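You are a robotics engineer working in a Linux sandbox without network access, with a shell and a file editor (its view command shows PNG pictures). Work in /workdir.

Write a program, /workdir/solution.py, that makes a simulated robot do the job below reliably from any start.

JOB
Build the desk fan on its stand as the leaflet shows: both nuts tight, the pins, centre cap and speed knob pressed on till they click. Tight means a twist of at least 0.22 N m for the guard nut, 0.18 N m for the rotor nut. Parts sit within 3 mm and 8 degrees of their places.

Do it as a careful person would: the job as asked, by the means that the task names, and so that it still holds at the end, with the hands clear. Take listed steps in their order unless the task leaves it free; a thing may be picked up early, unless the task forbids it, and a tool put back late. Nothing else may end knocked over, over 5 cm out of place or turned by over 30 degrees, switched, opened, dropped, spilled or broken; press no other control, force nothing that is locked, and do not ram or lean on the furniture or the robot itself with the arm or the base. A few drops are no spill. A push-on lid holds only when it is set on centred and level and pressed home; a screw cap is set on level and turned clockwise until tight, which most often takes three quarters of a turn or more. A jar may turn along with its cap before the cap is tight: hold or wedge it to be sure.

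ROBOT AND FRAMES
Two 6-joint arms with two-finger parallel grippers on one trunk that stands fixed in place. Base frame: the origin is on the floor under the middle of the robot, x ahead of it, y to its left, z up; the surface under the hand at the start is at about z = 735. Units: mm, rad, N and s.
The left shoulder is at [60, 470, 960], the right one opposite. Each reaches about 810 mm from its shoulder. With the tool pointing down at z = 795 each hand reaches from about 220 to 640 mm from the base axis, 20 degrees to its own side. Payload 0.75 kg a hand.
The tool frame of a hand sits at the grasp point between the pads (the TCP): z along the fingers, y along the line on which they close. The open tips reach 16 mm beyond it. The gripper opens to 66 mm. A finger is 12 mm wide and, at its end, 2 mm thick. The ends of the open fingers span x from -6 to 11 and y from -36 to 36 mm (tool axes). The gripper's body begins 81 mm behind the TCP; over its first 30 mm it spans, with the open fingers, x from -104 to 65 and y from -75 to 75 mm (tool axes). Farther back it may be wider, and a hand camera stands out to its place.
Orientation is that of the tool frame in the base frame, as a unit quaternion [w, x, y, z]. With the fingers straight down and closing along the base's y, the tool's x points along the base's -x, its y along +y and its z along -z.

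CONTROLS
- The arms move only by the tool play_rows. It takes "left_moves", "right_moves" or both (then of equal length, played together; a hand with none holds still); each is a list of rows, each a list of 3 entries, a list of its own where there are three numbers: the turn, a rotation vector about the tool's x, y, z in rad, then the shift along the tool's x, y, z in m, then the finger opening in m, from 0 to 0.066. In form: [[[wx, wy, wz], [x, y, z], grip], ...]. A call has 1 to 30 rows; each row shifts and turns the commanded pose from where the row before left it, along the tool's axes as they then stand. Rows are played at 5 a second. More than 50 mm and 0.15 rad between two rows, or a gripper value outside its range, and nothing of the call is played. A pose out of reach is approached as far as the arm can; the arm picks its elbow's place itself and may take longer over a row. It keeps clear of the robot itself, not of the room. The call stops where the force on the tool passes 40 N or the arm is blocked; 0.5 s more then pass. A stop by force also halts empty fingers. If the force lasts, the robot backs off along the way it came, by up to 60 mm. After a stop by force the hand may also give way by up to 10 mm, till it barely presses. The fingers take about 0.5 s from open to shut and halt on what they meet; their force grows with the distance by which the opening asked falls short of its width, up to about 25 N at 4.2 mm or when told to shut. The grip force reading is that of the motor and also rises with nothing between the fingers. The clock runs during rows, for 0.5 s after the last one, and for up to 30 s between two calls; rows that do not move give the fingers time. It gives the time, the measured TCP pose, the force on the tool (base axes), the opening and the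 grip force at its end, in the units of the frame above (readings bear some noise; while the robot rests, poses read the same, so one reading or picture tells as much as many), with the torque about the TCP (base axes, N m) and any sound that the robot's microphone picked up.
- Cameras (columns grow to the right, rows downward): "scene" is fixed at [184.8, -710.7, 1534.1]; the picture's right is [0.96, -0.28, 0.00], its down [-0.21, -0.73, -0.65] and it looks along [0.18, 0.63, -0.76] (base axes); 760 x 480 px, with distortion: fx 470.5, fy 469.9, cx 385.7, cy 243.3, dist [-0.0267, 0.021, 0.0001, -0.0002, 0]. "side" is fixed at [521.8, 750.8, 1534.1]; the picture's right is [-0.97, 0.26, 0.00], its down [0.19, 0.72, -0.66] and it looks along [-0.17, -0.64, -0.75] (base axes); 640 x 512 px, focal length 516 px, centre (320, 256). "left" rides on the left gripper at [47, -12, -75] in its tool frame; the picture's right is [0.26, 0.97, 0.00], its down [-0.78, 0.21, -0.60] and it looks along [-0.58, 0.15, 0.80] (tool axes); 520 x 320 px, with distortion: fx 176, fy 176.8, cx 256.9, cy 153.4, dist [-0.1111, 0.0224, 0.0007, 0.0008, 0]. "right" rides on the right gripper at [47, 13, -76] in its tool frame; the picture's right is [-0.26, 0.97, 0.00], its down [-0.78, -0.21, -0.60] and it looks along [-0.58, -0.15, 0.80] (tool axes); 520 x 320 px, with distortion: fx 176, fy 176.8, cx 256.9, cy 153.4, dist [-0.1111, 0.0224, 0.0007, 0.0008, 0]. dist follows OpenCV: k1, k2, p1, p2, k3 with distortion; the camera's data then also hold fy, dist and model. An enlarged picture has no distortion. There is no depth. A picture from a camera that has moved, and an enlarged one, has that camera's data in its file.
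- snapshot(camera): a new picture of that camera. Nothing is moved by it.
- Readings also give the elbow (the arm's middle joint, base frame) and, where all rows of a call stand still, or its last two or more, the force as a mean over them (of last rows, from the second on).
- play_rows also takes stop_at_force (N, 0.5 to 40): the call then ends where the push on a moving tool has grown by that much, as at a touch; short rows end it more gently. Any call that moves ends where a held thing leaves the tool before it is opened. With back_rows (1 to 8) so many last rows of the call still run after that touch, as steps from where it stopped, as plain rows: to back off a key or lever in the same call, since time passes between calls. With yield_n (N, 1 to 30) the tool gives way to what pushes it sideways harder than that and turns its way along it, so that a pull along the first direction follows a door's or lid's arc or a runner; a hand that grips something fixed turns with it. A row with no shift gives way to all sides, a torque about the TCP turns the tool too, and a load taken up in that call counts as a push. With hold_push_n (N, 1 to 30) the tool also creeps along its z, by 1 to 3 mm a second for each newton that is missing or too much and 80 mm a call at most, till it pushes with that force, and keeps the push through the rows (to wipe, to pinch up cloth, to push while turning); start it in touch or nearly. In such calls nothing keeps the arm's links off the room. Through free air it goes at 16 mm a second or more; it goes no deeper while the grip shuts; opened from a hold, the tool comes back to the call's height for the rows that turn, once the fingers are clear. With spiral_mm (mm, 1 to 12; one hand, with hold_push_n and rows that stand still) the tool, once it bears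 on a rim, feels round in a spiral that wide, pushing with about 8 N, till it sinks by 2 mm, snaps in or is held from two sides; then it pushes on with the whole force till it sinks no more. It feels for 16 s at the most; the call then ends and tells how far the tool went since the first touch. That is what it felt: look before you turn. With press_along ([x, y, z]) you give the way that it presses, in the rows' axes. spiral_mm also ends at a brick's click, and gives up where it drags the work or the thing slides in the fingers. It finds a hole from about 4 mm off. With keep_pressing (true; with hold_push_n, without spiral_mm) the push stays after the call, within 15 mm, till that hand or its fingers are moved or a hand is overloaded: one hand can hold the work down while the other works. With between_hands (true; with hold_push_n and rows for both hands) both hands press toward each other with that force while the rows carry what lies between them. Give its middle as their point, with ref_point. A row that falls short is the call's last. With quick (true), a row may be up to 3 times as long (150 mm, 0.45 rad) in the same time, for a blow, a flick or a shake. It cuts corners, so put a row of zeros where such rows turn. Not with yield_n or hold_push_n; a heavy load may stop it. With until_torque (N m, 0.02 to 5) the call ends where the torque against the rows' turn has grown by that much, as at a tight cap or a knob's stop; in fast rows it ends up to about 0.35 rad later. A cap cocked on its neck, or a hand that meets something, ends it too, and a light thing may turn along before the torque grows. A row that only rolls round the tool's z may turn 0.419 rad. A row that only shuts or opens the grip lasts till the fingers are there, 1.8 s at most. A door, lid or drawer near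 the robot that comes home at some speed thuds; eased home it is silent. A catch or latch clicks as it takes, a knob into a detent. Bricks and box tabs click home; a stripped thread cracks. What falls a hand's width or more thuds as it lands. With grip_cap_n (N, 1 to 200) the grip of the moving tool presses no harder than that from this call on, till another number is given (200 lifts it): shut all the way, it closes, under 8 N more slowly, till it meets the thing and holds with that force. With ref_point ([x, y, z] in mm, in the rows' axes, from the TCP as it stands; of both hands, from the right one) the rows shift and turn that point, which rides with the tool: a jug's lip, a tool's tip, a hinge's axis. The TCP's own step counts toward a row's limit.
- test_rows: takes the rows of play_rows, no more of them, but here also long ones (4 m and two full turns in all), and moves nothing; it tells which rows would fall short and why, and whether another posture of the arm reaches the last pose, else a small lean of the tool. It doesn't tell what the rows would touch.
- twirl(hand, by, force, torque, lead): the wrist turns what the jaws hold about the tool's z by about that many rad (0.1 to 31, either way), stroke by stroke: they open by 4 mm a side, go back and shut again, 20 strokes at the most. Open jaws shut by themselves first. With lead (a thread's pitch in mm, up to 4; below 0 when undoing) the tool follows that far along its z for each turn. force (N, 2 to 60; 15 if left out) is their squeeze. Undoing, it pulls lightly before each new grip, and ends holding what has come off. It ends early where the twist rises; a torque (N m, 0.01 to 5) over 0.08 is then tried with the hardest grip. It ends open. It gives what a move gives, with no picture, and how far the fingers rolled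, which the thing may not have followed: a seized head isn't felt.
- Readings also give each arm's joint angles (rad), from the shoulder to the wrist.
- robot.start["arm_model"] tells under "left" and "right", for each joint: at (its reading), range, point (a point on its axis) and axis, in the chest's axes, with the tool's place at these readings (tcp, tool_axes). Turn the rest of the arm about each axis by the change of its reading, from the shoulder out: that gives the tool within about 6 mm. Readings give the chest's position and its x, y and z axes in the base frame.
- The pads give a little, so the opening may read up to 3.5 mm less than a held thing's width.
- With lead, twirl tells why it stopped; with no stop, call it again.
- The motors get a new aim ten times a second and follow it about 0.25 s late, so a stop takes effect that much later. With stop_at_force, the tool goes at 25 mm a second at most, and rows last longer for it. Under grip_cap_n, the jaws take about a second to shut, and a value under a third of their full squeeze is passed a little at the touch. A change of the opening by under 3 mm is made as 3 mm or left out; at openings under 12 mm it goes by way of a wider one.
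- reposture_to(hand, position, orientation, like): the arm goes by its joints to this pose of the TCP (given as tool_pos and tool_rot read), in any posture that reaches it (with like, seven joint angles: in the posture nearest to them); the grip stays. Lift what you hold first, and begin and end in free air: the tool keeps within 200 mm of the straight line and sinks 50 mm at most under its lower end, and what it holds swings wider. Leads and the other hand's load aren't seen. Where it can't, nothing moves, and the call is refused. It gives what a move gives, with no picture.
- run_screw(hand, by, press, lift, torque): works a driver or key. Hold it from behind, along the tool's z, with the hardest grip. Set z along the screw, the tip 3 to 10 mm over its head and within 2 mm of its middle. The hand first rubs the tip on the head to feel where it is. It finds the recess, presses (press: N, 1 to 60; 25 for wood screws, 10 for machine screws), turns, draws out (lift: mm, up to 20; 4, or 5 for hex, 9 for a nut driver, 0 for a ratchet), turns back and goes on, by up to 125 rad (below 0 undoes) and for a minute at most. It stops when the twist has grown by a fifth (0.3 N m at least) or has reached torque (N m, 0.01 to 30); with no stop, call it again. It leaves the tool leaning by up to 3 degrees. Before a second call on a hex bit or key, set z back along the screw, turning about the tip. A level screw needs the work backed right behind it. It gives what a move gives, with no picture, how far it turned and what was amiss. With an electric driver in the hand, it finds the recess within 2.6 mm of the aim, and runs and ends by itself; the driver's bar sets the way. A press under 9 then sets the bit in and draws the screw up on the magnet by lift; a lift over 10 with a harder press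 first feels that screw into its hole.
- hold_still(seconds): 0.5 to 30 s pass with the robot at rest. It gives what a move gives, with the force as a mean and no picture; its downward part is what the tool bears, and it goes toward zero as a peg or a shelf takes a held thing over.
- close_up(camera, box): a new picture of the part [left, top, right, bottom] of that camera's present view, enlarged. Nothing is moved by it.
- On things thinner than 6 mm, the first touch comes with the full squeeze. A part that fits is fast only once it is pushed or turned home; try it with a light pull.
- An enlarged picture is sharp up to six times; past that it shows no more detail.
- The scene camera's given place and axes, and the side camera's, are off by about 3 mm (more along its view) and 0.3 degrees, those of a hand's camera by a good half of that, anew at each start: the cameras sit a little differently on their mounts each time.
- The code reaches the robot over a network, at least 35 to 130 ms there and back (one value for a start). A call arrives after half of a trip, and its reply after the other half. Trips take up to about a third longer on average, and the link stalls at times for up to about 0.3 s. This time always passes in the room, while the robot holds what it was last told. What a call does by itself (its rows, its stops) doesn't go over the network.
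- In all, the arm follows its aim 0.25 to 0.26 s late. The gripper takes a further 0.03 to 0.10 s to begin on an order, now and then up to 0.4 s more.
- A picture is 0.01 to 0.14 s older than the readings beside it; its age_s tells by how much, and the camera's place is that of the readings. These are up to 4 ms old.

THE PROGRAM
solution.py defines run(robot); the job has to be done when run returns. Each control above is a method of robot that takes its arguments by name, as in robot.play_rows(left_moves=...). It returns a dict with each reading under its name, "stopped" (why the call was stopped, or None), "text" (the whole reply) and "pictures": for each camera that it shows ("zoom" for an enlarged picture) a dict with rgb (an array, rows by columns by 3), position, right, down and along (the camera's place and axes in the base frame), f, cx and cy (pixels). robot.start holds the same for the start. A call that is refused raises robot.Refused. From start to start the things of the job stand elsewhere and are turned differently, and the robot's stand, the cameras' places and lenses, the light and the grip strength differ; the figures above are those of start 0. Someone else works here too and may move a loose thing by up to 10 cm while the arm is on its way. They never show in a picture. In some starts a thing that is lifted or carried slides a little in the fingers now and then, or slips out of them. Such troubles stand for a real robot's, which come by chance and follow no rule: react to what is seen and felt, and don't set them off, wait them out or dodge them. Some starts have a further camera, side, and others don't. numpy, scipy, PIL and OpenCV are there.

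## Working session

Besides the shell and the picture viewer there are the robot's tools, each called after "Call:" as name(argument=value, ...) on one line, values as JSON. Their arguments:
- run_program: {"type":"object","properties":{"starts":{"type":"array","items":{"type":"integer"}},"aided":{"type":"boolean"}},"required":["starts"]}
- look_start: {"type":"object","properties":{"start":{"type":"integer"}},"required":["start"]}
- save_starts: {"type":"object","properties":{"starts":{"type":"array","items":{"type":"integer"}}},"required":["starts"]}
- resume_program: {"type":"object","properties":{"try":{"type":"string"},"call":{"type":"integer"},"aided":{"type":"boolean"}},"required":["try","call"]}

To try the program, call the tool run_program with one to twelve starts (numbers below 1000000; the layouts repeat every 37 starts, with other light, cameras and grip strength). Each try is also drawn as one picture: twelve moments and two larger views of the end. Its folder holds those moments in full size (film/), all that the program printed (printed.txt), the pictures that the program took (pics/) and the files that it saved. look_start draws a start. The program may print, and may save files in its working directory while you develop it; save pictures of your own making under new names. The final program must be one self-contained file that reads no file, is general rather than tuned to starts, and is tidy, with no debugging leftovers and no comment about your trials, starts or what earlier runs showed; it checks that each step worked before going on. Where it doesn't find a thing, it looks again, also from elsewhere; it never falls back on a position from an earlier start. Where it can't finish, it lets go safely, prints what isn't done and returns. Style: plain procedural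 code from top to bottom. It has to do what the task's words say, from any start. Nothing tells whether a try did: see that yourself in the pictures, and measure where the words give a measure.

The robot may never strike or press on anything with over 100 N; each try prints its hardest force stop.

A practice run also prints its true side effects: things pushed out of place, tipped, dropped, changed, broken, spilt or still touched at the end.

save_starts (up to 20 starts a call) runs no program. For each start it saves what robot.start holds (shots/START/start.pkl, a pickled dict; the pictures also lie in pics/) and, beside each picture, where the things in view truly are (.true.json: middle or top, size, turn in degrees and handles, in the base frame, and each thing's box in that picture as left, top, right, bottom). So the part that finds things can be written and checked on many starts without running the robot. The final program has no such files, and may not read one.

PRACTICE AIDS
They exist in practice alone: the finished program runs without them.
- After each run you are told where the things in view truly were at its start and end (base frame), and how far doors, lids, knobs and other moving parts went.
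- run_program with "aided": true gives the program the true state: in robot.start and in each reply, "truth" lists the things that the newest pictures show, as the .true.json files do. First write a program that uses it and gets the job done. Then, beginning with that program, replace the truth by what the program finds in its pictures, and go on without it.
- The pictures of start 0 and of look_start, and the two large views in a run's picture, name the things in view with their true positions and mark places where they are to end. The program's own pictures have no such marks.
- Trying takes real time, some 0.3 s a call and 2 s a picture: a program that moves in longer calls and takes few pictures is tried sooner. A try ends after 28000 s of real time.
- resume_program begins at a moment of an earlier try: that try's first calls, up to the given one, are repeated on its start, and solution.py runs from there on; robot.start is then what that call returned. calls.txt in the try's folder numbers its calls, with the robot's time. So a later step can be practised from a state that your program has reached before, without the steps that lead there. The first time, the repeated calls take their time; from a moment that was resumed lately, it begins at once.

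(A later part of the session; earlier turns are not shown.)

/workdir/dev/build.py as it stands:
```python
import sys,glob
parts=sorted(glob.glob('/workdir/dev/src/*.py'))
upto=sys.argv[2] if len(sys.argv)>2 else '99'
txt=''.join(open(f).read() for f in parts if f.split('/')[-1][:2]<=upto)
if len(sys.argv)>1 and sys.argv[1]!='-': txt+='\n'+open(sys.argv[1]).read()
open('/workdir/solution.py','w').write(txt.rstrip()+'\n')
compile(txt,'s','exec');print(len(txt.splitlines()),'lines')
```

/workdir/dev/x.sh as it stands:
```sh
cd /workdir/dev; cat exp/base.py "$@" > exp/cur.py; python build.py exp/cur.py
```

```bash
cd /workdir; python dev/final.py; sed -n 1,60p solution.py; grep -n "#" solution.py | grep -v "# -----" | cut -c1-170; grep -n -i -E "open\(|pickle|truth|say\(|print\(|start [0-9]|trial|debug" solution.py
```

```text
unused ['run']
2445 lines
"""Builds the desk fan as its leaflet shows."""
import itertools
from types import SimpleNamespace

import cv2
import numpy as np
from numpy.linalg import norm
from scipy.linalg import block_diag
from scipy.spatial import ConvexHull
from scipy.spatial.transform import Rotation

PI, DEG = np.pi, np.pi / 180
EDGE_NOISE = 1.0  # px
JOB = SimpleNamespace(robot=None, cov=np.zeros((0, 0)), table=735.0, edge=150.0, ground=None, walls=[], planned=[],
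                      clicks=0, tried=[], mirages=[])
ARMS = {}  # each hand's readings and what it was last told
CAMERAS = {}  # each camera's whole view
NODES = {}  # all that has a pose: the hands, the cameras and the parts


class Trouble(Exception):
    """A step did not go as planned."""


# ---------------------------------------------------------------- poses (4 x 4, mm)

def rot(vector):
    return cv2.Rodrigues(np.array(vector, float))[0]


def rotvec(R):
    return Rotation.from_matrix(R[:3, :3]).as_rotvec()


def frame(p=(0, 0, 0), R=np.eye(3)):
    T = np.zeros((*np.shape(p)[:-1], 4, 4))
    T[..., :3, :3], T[..., :3, 3], T[..., 3, 3] = R, p, 1
    return T


def about_z(a):
    c, s, o = np.cos(a), np.sin(a), np.zeros_like(a)
    return np.array([[c, s, o], [-s, c, o], [o, o, o + 1]]).T


def about_y(a):
    return np.array([[np.cos(a), 0, np.sin(a)], [0, 1, 0], [-np.sin(a), 0, np.cos(a)]])


def upright(x=0.0, y=0.0, z=0.0, yaw=0.0):
    return frame((x, y, z), about_z(yaw))


def inv(T):
    return frame(-T[:3, :3].T @ T[:3, 3], T[:3, :3].T)


def apply(T, points):
    return np.asarray(points, float) @ T[:3, :3].T + T[:3, 3]

13:EDGE_NOISE = 1.0  # px
16:ARMS = {}  # each hand's readings and what it was last told
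17:CAMERAS = {}  # each camera's whole view
18:NODES = {}  # all that has a pose: the hands, the cameras and the parts
363:# kind: the other ways in which it may rest after a fall, each as the direction in it that then points up
367:TIGHT = {"guard nut": 0.22, "rotor nut": 0.18}  # N m
552:TIP = np.array([3.0, 0.0, 15.0])  # where the fingers pinch, in the tool's frame
553:NAIL = np.array([7.0, 0.0, 16.0])  # the corner of the shut fingertips
556:SAG = np.array([0, -11, 3, 0, -2.5, 0]) / 1000  # a joint's aim less its reading, in the middle of its play
557:STIFFNESS = np.array([70, 250, 300, 20, 100, 5])  # N m / rad
643:# Each node has a pose in its parent's frame (None is the room). A hand hangs on its arm's six unknown joint
644:# offsets, a hand camera and a held part on the hand, and a mounted part on the stand.
646:SLACK = spread(0.8, 0.2)  # what the joint offsets leave unexplained
647:SLACK_FADES = 0.7  # rad of joint travel
757:# the joints that a small correction may move together
1023:CORNER, CELL, CELLS = np.array([150, -640]), np.array([350, 272]), (2, 5)  # the table is searched cell by cell
1025:# kind: how many there are; a mark (place, ring radius, colour, radius and colour of a ring around it); yaws to try
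1123:    score = cv2.GaussianBlur(inside * (0.4 + outside), (0, 0), 2) + GRID @ (1e-5, 1.3e-5)  # one peak to a plateau
1171:# kind: the width between the fingers, the height of the fingertips on the part, and the gap at each open finger
1176:# on a lying pin: the fingers' turn from square across it, their roll about it, their place along it, and the width
1180:RELAY = 1.5  # what it costs to put a part down on its way and take it anew
1296:    if has_fallen(kind, X):  # square across it
1311:        centred = frame((2.5 * (kind in TIGHT), 0, 0))  # a nut's axis has to be that of the wrist
1409:    for onward in (onward, onward.min(2, keepdims=True), onward.min(0, keepdims=True)):  # or any grip, or either hand
1626:    bulky |= cv2.morphologyEx(bulky, cv2.MORPH_CLOSE, np.ones((1, 220))) & (1 - sure)  # where a part hides the board
1692:    askew = abs(wrap(np.arcsin(np.clip(grip[2, 1], -1, 1)), PI / 2)) / DEG  # the fingers may turn it square by so much
1819:NEAR = np.array([1, 1, 0, 0, 0, 100])  # weighs a turn of the stand against a shift
1820:# kind: its height on the stand
1890:    total = 3 * (reach_costs(at(0, 0, 102), (0,), 110) + reach_costs(at(0, 0, 158), (0,), 50)).min(0)  # the screwing
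1911:    free[first - 12:first + 4] = free[first + 4]  # the foot may come right up to the table's edge
1988:# kind: the part that takes it, and its heights on the stand where it meets something narrow
1993:FIRMLY = (7, 11, 15, 19, 23, 27, 30, 33)  # N
1994:IN_THE_GRIP = {"knob": FIRMLY[:5], "cap": FIRMLY[:5], "pin": FIRMLY[:1]}  # what they bear without slipping
1995:NO_FEELING = ("rear guard", "guard nut")  # feeling round would tip the loose guard or jolt it off its square
2060:    proud = 4 * (kind == "pin")  # the fingers leave a pin before it is pressed home
2184:    if kind == "front guard":  # its lugs have to lie right over those of the rear guard
2186:    if kind == "pin" and not JOB.clicks and height_of(name) > SEATS[kind] + 5.5:  # it may stand on the lower lug
2200:        if not clicking or off_seat(name)[1] > 4.5:  # it has not caught yet, so it can be taken off again
2207:STROKE = 2.85  # the wrist rolls from so far on one side to so far on the other
2208:STEADYING = {"guard nut": 11, "rotor nut": 7}  # N; the harder the press on a nut, the sooner the fingers slip round it
2231:    let_go(hand, name, "stand", 12 * (ARMS[hand]["width"] > 5))  # fingers that have lost it stay shut beside it
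2410:STEPS = [name for kind in ("stand", *SEATS) for name in names_of(kind)]  # the leaflet's order
1109:def trial_poses(kind):
1133:    for X in trial_poses(kind):
1370:def footprint(shape, X):
1379:        cv2.fillConvexPoly(free, footprint(shape, Y), 0)
1380:    (v, u), radius = cv2.minEnclosingCircle(footprint(shape_of(name), X))
1558:    fits += [fit(shape, moved(Y, middle), cov, [view], screen) for Y in trial_poses(NODES[name]["kind"])]
1622:        cv2.fillConvexPoly(sure, footprint(shape_of(name), where(name)), 1)
1913:        cv2.fillConvexPoly(free, footprint(SHAPES["rack"], where("rack")), 0)
2438:            print(f"Stopped because {trouble}. Not done: {', '.join(STEPS[done:])}.")
2441:        print("The fan is built.")
2445:        print(f"The hands could not be drawn back: {trouble}.")
```

Call:
run_program(starts=[32,33,34,35,36,224,242,1021,5000,77777,123456,4321], aided=false)

```text
start 32: the program ran to its end; ended at 1477 s after 1626 calls; force stops 0; side effects: none; picture: runs/052_start32/film.png
truly, at the start (base frame, mm): fan stand middle [521.0, 108.0, 818.0], turned 2.0 degrees; rear guard middle [436.0, 328.0, 757.0], turned 174.0 degrees; brass spacer middle [288.0, 380.0, 740.0], turned 108.0 degrees; rotor hub middle [459.0, 514.0, 744.0], turned -96.0 degrees; fan blade middle [358.0, 174.0, 748.0], turned 51.0 degrees; fan blade middle [279.0, -116.0, 748.0], turned -88.0 degrees; fan blade middle [348.0, -4.0, 748.0], turned 176.0 degrees; fan blade middle [240.0, 136.0, 748.0], turned 165.0 degrees; hub cover middle [265.0, 442.0, 742.0], turned -94.0 degrees; front guard middle [509.0, -119.0, 768.0], turned 93.0 degrees; guard nut middle [229.0, 545.0, 741.0], turned -3.0 degrees; rotor nut middle [238.0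, 257.0, 745.0], turned -32.0 degrees; guard pin middle [248.0, -260.0, 742.0], turned 132.0 degrees; guard pin middle [289.0, -222.0, 742.0], turned -5.0 degrees; guard pin middle [244.0, 70.0, 742.0], turned 169.0 degrees; guard pin middle [491.0, -262.0, 742.0], turned 23.0 degrees
truly, at the end (base frame, mm): fan stand middle [398.0, 95.0, 818.0], turned -20.0 degrees; rear guard middle [410.0, 128.0, 852.0], turned 160.0 degrees; brass spacer middle [410.0, 128.0, 851.0], turned -10.0 degrees; rotor hub middle [410.0, 128.0, 865.0], turned -114.0 degrees; fan blade middle [450.0, 106.0, 873.0], turned -24.0 degrees; fan blade middle [370.0, 151.0, 873.0], turned 156.0 degrees; fan blade middle [387.0, 89.0, 873.0], turned -114.0 degrees; fan blade middle [433.0, 168.0, 873.0], turned 65.0 degrees; hub cover middle [411.0, 128.0, 881.0], turned -137.0 degrees; front guard middle [411.0, 127.0, 904.0], turned 70.0 degrees; guard nut middle [410.0, 128.0, 839.0], turned -121.0 degrees; rotor nut middle [410.0, 128.0, 899.0], turned 47.0 degrees; guard pin middle [368.0, 218.0, 881.0], turned 91.0 degrees; guard pin middle [501.0, 170.0, 880.0], turned 54.0 degrees; guard pin middle [320.0, 85.0, 881.0], turned 151.0 degrees; guard pin middle [453.0, 37.0, 880.0], turned -75.0 degrees
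The fan is built.

start 33: the program ran to its end; ended at 1678 s after 1745 calls; force stops 0; side effects: none; picture: runs/052_start33/film.png
truly, at the start (base frame, mm): fan stand middle [563.0, -73.0, 818.0], turned 101.0 degrees; rear guard middle [590.0, 148.0, 757.0], turned 179.0 degrees; brass spacer middle [318.0, -83.0, 740.0], turned 117.0 degrees; rotor hub middle [285.0, 247.0, 744.0], turned 33.0 degrees; fan blade middle [304.0, -161.0, 748.0], turned -45.0 degrees; fan blade middle [393.0, -188.0, 748.0], turned -81.0 degrees; fan blade middle [305.0, -289.0, 748.0], turned -108.0 degrees; fan blade middle [425.0, -325.0, 748.0], turned -120.0 degrees; hub cover middle [433.0, 93.0, 742.0], turned -39.0 degrees; front guard middle [572.0, -276.0, 768.0], turned -88.0 degrees; guard nut middle [402.0, -20.0, 741.0], turned -117.0 degrees; rotor nut middle [298.0, 27.0, 745.0], turned -45.0 degrees; guard pin middle [572.0, -410.0, 742.0], turned -25.0 degrees; guard pin middle [274.0, -362.0, 742.0], turned 68.0 degrees; guard pin middle [328.0, -392.0, 742.0], turned -163.0 degrees; guard pin middle [365.0, -477.0, 742.0], turned 139.0 degrees
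truly, at the end (base frame, mm): fan stand middle [371.0, -96.0, 818.0], turned -174.0 degrees; rear guard middle [374.0, -131.0, 852.0], turned 96.0 degrees; brass spacer middle [374.0, -131.0, 851.0], turned 73.0 degrees; rotor hub middle [374.0, -131.0, 865.0], turned 91.0 degrees; fan blade middle [378.0, -85.0, 873.0], turned 92.0 degrees; fan blade middle [371.0, -177.0, 873.0], turned -89.0 degrees; fan blade middle [329.0, -128.0, 873.0], turned -178.0 degrees; fan blade middle [420.0, -135.0, 873.0], turned 1.0 degrees; hub cover middle [374.0, -131.0, 881.0], turned -87.0 degrees; front guard middle [373.0, -130.0, 904.0], turned -84.0 degrees; guard nut middle [374.0, -131.0, 839.0], turned -121.0 degrees; rotor nut middle [374.0, -131.0, 899.0], turned -120.0 degrees; guard pin middle [296.0, -68.0, 880.0], turned 144.0 degrees; guard pin middle [311.0, -208.0, 880.0], turned -116.0 degrees; guard pin middle [451.0, -194.0, 880.0], turned -43.0 degrees; guard pin middle [437.0, -53.0, 880.0], turned 108.0 degrees
The fan is built.

start 34: the program ran to its end; ended at 1499 s after 1605 calls; force stops 0; side effects: none; picture: runs/052_start34/film.png
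truly, at the start (base frame, mm): fan stand middle [521.0, 20.0, 818.0], turned 180.0 degrees; rear guard middle [493.0, 251.0, 757.0], turned -83.0 degrees; brass spacer middle [362.0, 267.0, 740.0], turned -2.0 degrees; rotor hub middle [484.0, 442.0, 744.0], turned -173.0 degrees; fan blade middle [481.0, -134.0, 748.0], turned -111.0 degrees; fan blade middle [407.0, -103.0, 748.0], turned 81.0 degrees; fan blade middle [351.0, -460.0, 748.0], turned -2.0 degrees; fan blade middle [337.0, 32.0, 748.0], turned -9.0 degrees; hub cover middle [269.0, 346.0, 742.0], turned -75.0 degrees; front guard middle [529.0, -311.0, 768.0], turned 59.0 degrees; guard nut middle [337.0, 176.0, 741.0], turned -42.0 degrees; rotor nut middle [249.0, 440.0, 745.0], turned -85.0 degrees; guard pin middle [308.0, -149.0, 742.0], turned -159.0 degrees; guard pin middle [240.0, -244.0, 742.0], turned 14.0 degrees; guard pin middle [348.0, -296.0, 742.0], turned -87.0 degrees; guard pin middle [275.0, -93.0, 742.0], turned -47.0 degrees
truly, at the end (base frame, mm): fan stand middle [299.0, 16.0, 818.0], turned -173.0 degrees; rear guard middle [303.0, -19.0, 852.0], turned -172.0 degrees; brass spacer middle [303.0, -18.0, 851.0], turned -62.0 degrees; rotor hub middle [303.0, -19.0, 865.0], turned 94.0 degrees; fan blade middle [257.0, -17.0, 873.0], turned -177.0 degrees; fan blade middle [301.0, -65.0, 873.0], turned -86.0 degrees; fan blade middle [349.0, -20.0, 873.0], turned 5.0 degrees; fan blade middle [304.0, 27.0, 873.0], turned 95.0 degrees; hub cover middle [303.0, -18.0, 881.0], turned -12.0 degrees; front guard middle [304.0, -20.0, 904.0], turned 98.0 degrees; guard nut middle [303.0, -19.0, 839.0], turned -47.0 degrees; rotor nut middle [303.0, -19.0, 899.0], turned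 -137.0 degrees; guard pin middle [223.0, 41.0, 880.0], turned -135.0 degrees; guard pin middle [363.0, 60.0, 880.0], turned 68.0 degrees; guard pin middle [243.0, -99.0, 880.0], turned -158.0 degrees; guard pin middle [383.0, -79.0, 880.0], turned -45.0 degrees
The fan is built.

start 35: the program ran to its end; ended at 1275 s after 1390 calls; force stops 0; side effects: df front is still touched; picture: runs/052_start35/film.png
truly, at the start (base frame, mm): fan stand middle [479.0, 20.0, 818.0], turned -99.0 degrees; rear guard middle [587.0, 224.0, 757.0], turned -99.0 degrees; brass spacer middle [454.0, 255.0, 740.0], turned -39.0 degrees; rotor hub middle [291.0, 126.0, 744.0], turned -85.0 degrees; fan blade middle [307.0, -128.0, 748.0], turned 147.0 degrees; fan blade middle [392.0, -134.0, 748.0], turned -87.0 degrees; fan blade middle [311.0, -9.0, 748.0], turned 47.0 degrees; fan blade middle [384.0, -276.0, 748.0], turned -85.0 degrees; hub cover middle [354.0, 474.0, 742.0], turned 102.0 degrees; front guard middle [559.0, -218.0, 768.0], turned 134.0 degrees; guard nut middle [383.0, 193.0, 741.0], turned -165.0 degrees; rotor nut middle [491.0, 419.0, 745.0], turned 6.0 degrees; guard pin middle [426.0, -444.0, 742.0], turned -132.0 degrees; guard pin middle [315.0, -270.0, 742.0], turned -127.0 degrees; guard pin middle [309.0, -321.0, 742.0], turned -89.0 degrees; guard pin middle [491.0, -383.0, 742.0], turned -31.0 degrees
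truly, at the end (base frame, mm): fan stand middle [442.0, -146.0, 818.0], turned -130.0 degrees; rear guard middle [468.0, -169.0, 852.0], turned -130.0 degrees; brass spacer middle [468.0, -168.0, 851.0], turned -80.0 degrees; rotor hub middle [468.0, -169.0, 865.0], turned -136.0 degrees; fan blade middle [498.0, -204.0, 873.0], turned -44.0 degrees; fan blade middle [441.0, -132.0, 873.0], turned 133.0 degrees; fan blade middle [504.0, -139.0, 873.0], turned 45.0 degrees; fan blade middle [433.0, -197.0, 873.0], turned -135.0 degrees; hub cover middle [469.0, -168.0, 881.0], turned -12.0 degrees; front guard middle [492.0, -156.0, 1244.0], turned -118.0 degrees; guard nut middle [468.0, -169.0, 839.0], turned 155.0 degrees; rotor nut middle [468.0, -169.0, 899.0], turned -109.0 degrees; guard pin middle [426.0, -444.0, 742.0], turned -132.0 degrees; guard pin middle [315.0, -270.0, 742.0], turned -127.0 degrees; guard pin middle [309.0, -321.0, 742.0], turned -89.0 degrees; guard pin middle [491.0, -383.0, 742.0], turned -31.0 degrees
Stopped because no room to put the front guard down. Not done: front guard, pin 1, pin 2, pin 3, pin 4, cap.
The hands could not be drawn back: no room to put the front guard down.

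start 36: the program ran to its end; ended at 1542 s after 1660 calls; force stops 0; side effects: none; picture: runs/052_start36/film.png
truly, at the start (base frame, mm): fan stand middle [530.0, -136.0, 818.0], turned -95.0 degrees; rear guard middle [542.0, 72.0, 757.0], turned -176.0 degrees; brass spacer middle [411.0, 164.0, 740.0], turned 61.0 degrees; rotor hub middle [307.0, -62.0, 744.0], turned -78.0 degrees; fan blade middle [300.0, -308.0, 748.0], turned -81.0 degrees; fan blade middle [379.0, -309.0, 748.0], turned -83.0 degrees; fan blade middle [375.0, -415.0, 748.0], turned -20.0 degrees; fan blade middle [570.0, -547.0, 748.0], turned -64.0 degrees; hub cover middle [332.0, 188.0, 742.0], turned 7.0 degrees; front guard middle [553.0, -378.0, 768.0], turned -77.0 degrees; guard nut middle [332.0, -156.0, 741.0], turned -73.0 degrees; rotor nut middle [380.0, 21.0, 745.0], turned 151.0 degrees; guard pin middle [393.0, -129.0, 742.0], turned 100.0 degrees; guard pin middle [458.0, -591.0, 742.0], turned 121.0 degrees; guard pin middle [300.0, -421.0, 742.0], turned -173.0 degrees; guard pin middle [339.0, -488.0, 742.0], turned -87.0 degrees
truly, at the end (base frame, mm): fan stand middle [348.0, -91.0, 818.0], turned -164.0 degrees; rear guard middle [358.0, -124.0, 852.0], turned -164.0 degrees; brass spacer middle [358.0, -124.0, 851.0], turned 97.0 degrees; rotor hub middle [358.0, -124.0, 865.0], turned -78.0 degrees; fan blade middle [352.0, -79.0, 873.0], turned 103.0 degrees; fan blade middle [363.0, -170.0, 873.0], turned -78.0 degrees; fan blade middle [404.0, -118.0, 873.0], turned 14.0 degrees; fan blade middle [313.0, -128.0, 873.0], turned -169.0 degrees; hub cover middle [358.0, -124.0, 881.0], turned 60.0 degrees; front guard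 middle [358.0, -124.0, 904.0], turned -74.0 degrees; guard nut middle [358.0, -124.0, 839.0], turned -88.0 degrees; rotor nut middle [358.0, -124.0, 899.0], turned -172.0 degrees; guard pin middle [406.0, -36.0, 881.0], turned -47.0 degrees; guard pin middle [310.0, -212.0, 880.0], turned -104.0 degrees; guard pin middle [446.0, -172.0, 881.0], turned -60.0 degrees; guard pin middle [270.0, -76.0, 881.0], turned -159.0 degrees
The fan is built.

start 224: the program ran to its end; ended at 1496 s after 1687 calls; force stops 0; side effects: none; picture: runs/052_start224/film.png
truly, at the start (base frame, mm): fan stand middle [624.0, 99.0, 818.0], turned -88.0 degrees; rear guard middle [638.0, 331.0, 757.0], turned -91.0 degrees; brass spacer middle [378.0, 455.0, 740.0], turned 153.0 degrees; rotor hub middle [400.0, 558.0, 744.0], turned -123.0 degrees; fan blade middle [483.0, -56.0, 748.0], turned -69.0 degrees; fan blade middle [414.0, 106.0, 748.0], turned -34.0 degrees; fan blade middle [393.0, -152.0, 748.0], turned 148.0 degrees; fan blade middle [484.0, -177.0, 748.0], turned -105.0 degrees; hub cover middle [434.0, 215.0, 742.0], turned 47.0 degrees; front guard middle [683.0, -150.0, 768.0], turned -10.0 degrees; guard nut middle [465.0, 341.0, 741.0], turned -19.0 degrees; rotor nut middle [476.0, 441.0, 745.0], turned -23.0 degrees; guard pin middle [558.0, -351.0, 742.0], turned 150.0 degrees; guard pin middle [391.0, -2.0, 742.0], turned 45.0 degrees; guard pin middle [550.0, -10.0, 742.0], turned 61.0 degrees; guard pin middle [608.0, -288.0, 742.0], turned 164.0 degrees
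truly, at the end (base frame, mm): fan stand middle [416.0, 185.0, 818.0], turned 160.0 degrees; rear guard middle [404.0, 152.0, 852.0], turned -110.0 degrees; brass spacer middle [404.0, 152.0, 851.0], turned 130.0 degrees; rotor hub middle [404.0, 152.0, 865.0], turned 155.0 degrees; fan blade middle [365.0, 176.0, 873.0], turned 154.0 degrees; fan blade middle [427.0, 192.0, 873.0], turned 65.0 degrees; fan blade middle [444.0, 129.0, 873.0], turned -23.0 degrees; fan blade middle [381.0, 112.0, 873.0], turned -113.0 degrees; hub cover middle [404.0, 152.0, 881.0], turned 31.0 degrees; front guard middle [404.0, 151.0, 904.0], turned -20.0 degrees; guard nut middle [404.0, 152.0, 839.0], turned -48.0 degrees; rotor nut middle [404.0, 152.0, 899.0], turned -87.0 degrees; guard pin middle [446.0, 61.0, 880.0], turned -79.0 degrees; guard pin middle [314.0, 110.0, 880.0], turned -173.0 degrees; guard pin middle [495.0, 194.0, 881.0], turned 84.0 degrees; guard pin middle [362.0, 242.0, 880.0], turned 104.0 degrees
The fan is built.

start 242: the program ran to its end; ended at 1643 s after 1696 calls; force stops 0; side effects: none; picture: runs/052_start242/film.png
truly, at the start (base frame, mm): fan stand middle [472.0, 10.0, 818.0], turned -91.0 degrees; rear guard middle [599.0, 240.0, 757.0], turned 78.0 degrees; brass spacer middle [413.0, -157.0, 740.0], turned -135.0 degrees; rotor hub middle [331.0, 217.0, 744.0], turned 173.0 degrees; fan blade middle [302.0, 82.0, 748.0], turned 129.0 degrees; fan blade middle [327.0, -122.0, 748.0], turned -63.0 degrees; fan blade middle [433.0, -242.0, 748.0], turned 179.0 degrees; fan blade middle [567.0, -381.0, 748.0], turned 30.0 degrees; hub cover middle [342.0, 307.0, 742.0], turned -6.0 degrees; front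 guard middle [587.0, -180.0, 768.0], turned 178.0 degrees; guard nut middle [437.0, 130.0, 741.0], turned -95.0 degrees; rotor nut middle [323.0, 494.0, 745.0], turned -135.0 degrees; guard pin middle [465.0, -125.0, 742.0], turned -104.0 degrees; guard pin middle [460.0, -333.0, 742.0], turned 102.0 degrees; guard pin middle [388.0, -295.0, 742.0], turned -164.0 degrees; guard pin middle [425.0, -102.0, 742.0], turned -167.0 degrees
truly, at the end (base frame, mm): fan stand middle [352.0, 18.0, 818.0], turned 103.0 degrees; rear guard middle [318.0, 10.0, 852.0], turned 14.0 degrees; brass spacer middle [318.0, 9.0, 851.0], turned -145.0 degrees; rotor hub middle [318.0, 10.0, 865.0], turned -171.0 degrees; fan blade middle [315.0, 55.0, 873.0], turned 100.0 degrees; fan blade middle [272.0, 6.0, 873.0], turned -170.0 degrees; fan blade middle [364.0, 13.0, 873.0], turned 11.0 degrees; fan blade middle [321.0, -36.0, 873.0], turned -80.0 degrees; hub cover middle [318.0, 9.0, 881.0], turned -47.0 degrees; front guard middle [319.0, 9.0, 904.0], turned -166.0 degrees; guard nut middle [318.0, 10.0, 839.0], turned -129.0 degrees; rotor nut middle [318.0, 10.0, 899.0], turned 157.0 degrees; guard pin middle [266.0, -76.0, 880.0], turned -72.0 degrees; guard pin middle [233.0, 62.0, 881.0], turned -149.0 degrees; guard pin middle [404.0, -42.0, 881.0], turned -39.0 degrees; guard pin middle [370.0, 95.0, 880.0], turned 23.0 degrees
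The fan is built.

start 1021: the program ran to its end; ended at 1656 s after 1883 calls; force stops 0; side effects: none; picture: runs/052_start1021/film.png
truly, at the start (base frame, mm): fan stand middle [564.0, -87.0, 818.0], turned -91.0 degrees; rear guard middle [598.0, 264.0, 757.0], turned -11.0 degrees; brass spacer middle [386.0, -91.0, 740.0], turned 17.0 degrees; rotor hub middle [434.0, 188.0, 744.0], turned 104.0 degrees; fan blade middle [482.0, 59.0, 748.0], turned 101.0 degrees; fan blade middle [570.0, 92.0, 748.0], turned 41.0 degrees; fan blade middle [305.0, -235.0, 748.0], turned -115.0 degrees; fan blade middle [360.0, -338.0, 748.0], turned -93.0 degrees; hub cover middle [289.0, 177.0, 742.0], turned 132.0 degrees; front guard middle [534.0, -284.0, 768.0], turned -103.0 degrees; guard nut middle [331.0, -44.0, 741.0], turned 176.0 degrees; rotor nut middle [304.0, 404.0, 745.0], turned 72.0 degrees; guard pin middle [507.0, -459.0, 742.0], turned -161.0 degrees; guard pin middle [556.0, -433.0, 742.0], turned -150.0 degrees; guard pin middle [315.0, -156.0, 742.0], turned -146.0 degrees; guard pin middle [384.0, -473.0, 742.0], turned -74.0 degrees
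truly, at the end (base frame, mm): fan stand middle [350.0, 77.0, 818.0], turned 169.0 degrees; rear guard middle [343.0, 43.0, 852.0], turned -10.0 degrees; brass spacer middle [343.0, 43.0, 851.0], turned -68.0 degrees; rotor hub middle [343.0, 42.0, 865.0], turned 75.0 degrees; fan blade middle [300.0, 58.0, 873.0], turned 167.0 degrees; fan blade middle [386.0, 25.0, 873.0], turned -17.0 degrees; fan blade middle [327.0, -1.0, 873.0], turned -105.0 degrees; fan blade middle [360.0, 85.0, 873.0], turned 75.0 degrees; hub cover middle [343.0, 42.0, 881.0], turned 138.0 degrees; front guard middle [343.0, 43.0, 904.0], turned -100.0 degrees; guard nut middle [343.0, 42.0, 839.0], turned 129.0 degrees; rotor nut middle [343.0, 42.0, 899.0], turned 21.0 degrees; guard pin middle [261.0, -15.0, 880.0], turned -159.0 degrees; guard pin middle [401.0, -39.0, 881.0], turned -90.0 degrees; guard pin middle [425.0, 100.0, 880.0], turned 46.0 degrees; guard pin middle [286.0, 125.0, 880.0], turned 147.0 degrees
The fan is built.

start 5000: the program ran to its end; ended at 1507 s after 1652 calls; force stops 0; side effects: none; picture: runs/052_start5000/film.png
truly, at the start (base frame, mm): fan stand middle [463.0, 79.0, 818.0], turned -89.0 degrees; rear guard middle [539.0, 296.0, 757.0], turned -178.0 degrees; brass spacer middle [512.0, 511.0, 740.0], turned 9.0 degrees; rotor hub middle [310.0, 401.0, 744.0], turned 155.0 degrees; fan blade middle [325.0, -45.0, 748.0], turned 80.0 degrees; fan blade middle [604.0, -52.0, 748.0], turned -14.0 degrees; fan blade middle [292.0, -176.0, 748.0], turned -85.0 degrees; fan blade middle [514.0, -346.0, 748.0], turned -74.0 degrees; hub cover middle [270.0, 230.0, 742.0], turned 150.0 degrees; front guard middle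 [535.0, -190.0, 768.0], turned -90.0 degrees; guard nut middle [305.0, 102.0, 741.0], turned -175.0 degrees; rotor nut middle [385.0, 225.0, 745.0], turned 25.0 degrees; guard pin middle [383.0, -144.0, 742.0], turned 20.0 degrees; guard pin middle [347.0, -259.0, 742.0], turned -177.0 degrees; guard pin middle [290.0, -248.0, 742.0], turned -139.0 degrees; guard pin middle [414.0, -42.0, 742.0], turned -26.0 degrees
truly, at the end (base frame, mm): fan stand middle [340.0, 123.0, 818.0], turned -23.0 degrees; rear guard middle [354.0, 156.0, 852.0], turned 157.0 degrees; brass spacer middle [354.0, 155.0, 851.0], turned -16.0 degrees; rotor hub middle [354.0, 155.0, 865.0], turned -117.0 degrees; fan blade middle [378.0, 195.0, 873.0], turned 65.0 degrees; fan blade middle [393.0, 131.0, 873.0], turned -25.0 degrees; fan blade middle [315.0, 180.0, 873.0], turned 155.0 degrees; fan blade middle [328.0, 118.0, 873.0], turned -119.0 degrees; hub cover middle [354.0, 156.0, 881.0], turned 105.0 degrees; front guard middle [354.0, 155.0, 904.0], turned -113.0 degrees; guard nut middle [354.0, 155.0, 839.0], turned 118.0 degrees; rotor nut middle [354.0, 155.0, 899.0], turned -10.0 degrees; guard pin middle [391.0, 63.0, 880.0], turned -67.0 degrees; guard pin middle [447.0, 193.0, 880.0], turned 12.0 degrees; guard pin middle [317.0, 249.0, 880.0], turned 107.0 degrees; guard pin middle [261.0, 119.0, 880.0], turned 178.0 degrees
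The fan is built.

start 77777: the program ran to its end; ended at 1511 s after 1709 calls; force stops 0; side effects: none; picture: runs/052_start77777/film.png
truly, at the start (base frame, mm): fan stand middle [552.0, 16.0, 818.0], turned -102.0 degrees; rear guard middle [588.0, 244.0, 757.0], turned -90.0 degrees; brass spacer middle [493.0, -114.0, 740.0], turned -95.0 degrees; rotor hub middle [307.0, 154.0, 744.0], turned 88.0 degrees; fan blade middle [327.0, 16.0, 748.0], turned -17.0 degrees; fan blade middle [336.0, -99.0, 748.0], turned 9.0 degrees; fan blade middle [263.0, -195.0, 748.0], turned 88.0 degrees; fan blade middle [383.0, -226.0, 748.0], turned 41.0 degrees; hub cover middle [341.0, 327.0, 742.0], turned -105.0 degrees; front guard middle [552.0, -277.0, 768.0], turned -3.0 degrees; guard nut middle [394.0, 98.0, 741.0], turned -178.0 degrees; rotor nut middle [389.0, 224.0, 745.0], turned 58.0 degrees; guard pin middle [409.0, -301.0, 742.0], turned -111.0 degrees; guard pin middle [508.0, -436.0, 742.0], turned 148.0 degrees; guard pin middle [268.0, -311.0, 742.0], turned -7.0 degrees; guard pin middle [294.0, -275.0, 742.0], turned -80.0 degrees
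truly, at the end (base frame, mm): fan stand middle [361.0, -72.0, 818.0], turned -97.0 degrees; rear guard middle [395.0, -75.0, 852.0], turned -96.0 degrees; brass spacer middle [395.0, -76.0, 851.0], turned -46.0 degrees; rotor hub middle [396.0, -76.0, 865.0], turned 79.0 degrees; fan blade middle [409.0, -32.0, 873.0], turned 80.0 degrees; fan blade middle [352.0, -62.0, 873.0], turned 167.0 degrees; fan blade middle [384.0, -120.0, 873.0], turned -99.0 degrees; fan blade middle [440.0, -88.0, 873.0], turned -10.0 degrees; hub cover middle [396.0, -75.0, 881.0], turned -75.0 degrees; front guard middle [394.0, -75.0, 904.0], turned -6.0 degrees; guard nut middle [396.0, -76.0, 839.0], turned -136.0 degrees; rotor nut middle [396.0, -76.0, 899.0], turned 83.0 degrees; guard pin middle [458.0, -153.0, 880.0], turned -54.0 degrees; guard pin middle [332.0, 2.0, 881.0], turned 149.0 degrees; guard pin middle [317.0, -138.0, 880.0], turned -168.0 degrees; guard pin middle [473.0, -12.0, 880.0], turned 79.0 degrees
The fan is built.

start 123456: the program ran to its end; ended at 1979 s after 2280 calls; force stops 0; side effects: none; picture: runs/052_start123456/film.png
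truly, at the start (base frame, mm): fan stand middle [544.0, 22.0, 818.0], turned -107.0 degrees; rear guard middle [564.0, 256.0, 757.0], turned 169.0 degrees; brass spacer middle [384.0, -55.0, 740.0], turned 178.0 degrees; rotor hub middle [576.0, 489.0, 744.0], turned 92.0 degrees; fan blade middle [335.0, 96.0, 748.0], turned 172.0 degrees; fan blade middle [354.0, 17.0, 748.0], turned 62.0 degrees; fan blade middle [310.0, -202.0, 748.0], turned -105.0 degrees; fan blade middle [402.0, -167.0, 748.0], turned -78.0 degrees; hub cover middle [312.0, 306.0, 742.0], turned 72.0 degrees; front guard middle [603.0, -221.0, 768.0], turned 4.0 degrees; guard nut middle [380.0, 189.0, 741.0], turned -117.0 degrees; rotor nut middle [383.0, 339.0, 745.0], turned 81.0 degrees; guard pin middle [515.0, -359.0, 742.0], turned -16.0 degrees; guard pin middle [283.0, -48.0, 742.0], turned -32.0 degrees; guard pin middle [336.0, -279.0, 742.0], turned -124.0 degrees; guard pin middle [342.0, -127.0, 742.0], turned -118.0 degrees
truly, at the end (base frame, mm): fan stand middle [394.0, 84.0, 818.0], turned -26.0 degrees; rear guard middle [409.0, 116.0, 852.0], turned 154.0 degrees; brass spacer middle [409.0, 116.0, 851.0], turned -154.0 degrees; rotor hub middle [409.0, 116.0, 865.0], turned 60.0 degrees; fan blade middle [437.0, 153.0, 873.0], turned 60.0 degrees; fan blade middle [372.0, 143.0, 873.0], turned 150.0 degrees; fan blade middle [447.0, 90.0, 873.0], turned -28.0 degrees; fan blade middle [383.0, 78.0, 873.0], turned -118.0 degrees; hub cover middle [410.0, 116.0, 881.0], turned 152.0 degrees; front guard middle [409.0, 115.0, 904.0], turned -23.0 degrees; guard nut middle [409.0, 116.0, 839.0], turned -146.0 degrees; rotor nut middle [409.0, 116.0, 899.0], turned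 34.0 degrees; guard pin middle [515.0, -359.0, 742.0], turned -16.0 degrees; guard pin middle [283.0, -48.0, 742.0], turned -32.0 degrees; guard pin middle [442.0, 23.0, 885.0], turned -69.0 degrees; guard pin middle [342.0, -127.0, 742.0], turned -118.0 degrees
Stopped because the pin 1 is not where it seemed to be. Not done: pin 1, pin 2, pin 3, pin 4, cap.

start 4321: the program ran to its end; ended at 1444 s after 1615 calls; force stops 0; side effects: none; picture: runs/052_start4321/film.png
truly, at the start (base frame, mm): fan stand middle [512.0, -34.0, 818.0], turned 84.0 degrees; rear guard middle [575.0, 318.0, 757.0], turned 104.0 degrees; brass spacer middle [348.0, 73.0, 740.0], turned -172.0 degrees; rotor hub middle [338.0, 300.0, 744.0], turned -171.0 degrees; fan blade middle [312.0, 4.0, 748.0], turned -13.0 degrees; fan blade middle [502.0, 154.0, 748.0], turned 152.0 degrees; fan blade middle [336.0, -100.0, 748.0], turned -175.0 degrees; fan blade middle [427.0, -173.0, 748.0], turned -138.0 degrees; hub cover middle [389.0, 179.0, 742.0], turned -34.0 degrees; front guard middle [635.0, -313.0, 768.0], turned 161.0 degrees; guard nut middle [328.0, 389.0, 741.0], turned 166.0 degrees; rotor nut middle [413.0, 327.0, 745.0], turned 6.0 degrees; guard pin middle [319.0, -198.0, 742.0], turned -123.0 degrees; guard pin middle [321.0, -242.0, 742.0], turned -164.0 degrees; guard pin middle [483.0, -316.0, 742.0], turned 39.0 degrees; guard pin middle [284.0, -293.0, 742.0], turned 164.0 degrees
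truly, at the end (base frame, mm): fan stand middle [294.0, -13.0, 818.0], turned -107.0 degrees; rear guard middle [327.0, -22.0, 852.0], turned -107.0 degrees; brass spacer middle [326.0, -22.0, 850.0], turned 3.0 degrees; rotor hub middle [326.0, -23.0, 864.0], turned 69.0 degrees; fan blade middle [307.0, -64.0, 872.0], turned -109.0 degrees; fan blade middle [285.0, -3.0, 872.0], turned 161.0 degrees; fan blade middle [367.0, -43.0, 873.0], turned -21.0 degrees; fan blade middle [346.0, 19.0, 873.0], turned 71.0 degrees; hub cover middle [326.0, -24.0, 881.0], turned 42.0 degrees; front guard middle [326.0, -23.0, 903.0], turned 163.0 degrees; guard nut middle [327.0, -23.0, 839.0], turned -78.0 degrees; rotor nut middle [326.0, -23.0, 899.0], turned 116.0 degrees; guard pin middle [415.0, 24.0, 881.0], turned 18.0 degrees; guard pin middle [280.0, 66.0, 879.0], turned -170.0 degrees; guard pin middle [238.0, -69.0, 878.0], turned -153.0 degrees; guard pin middle [373.0, -111.0, 881.0], turned -39.0 degrees
The fan is built.
```

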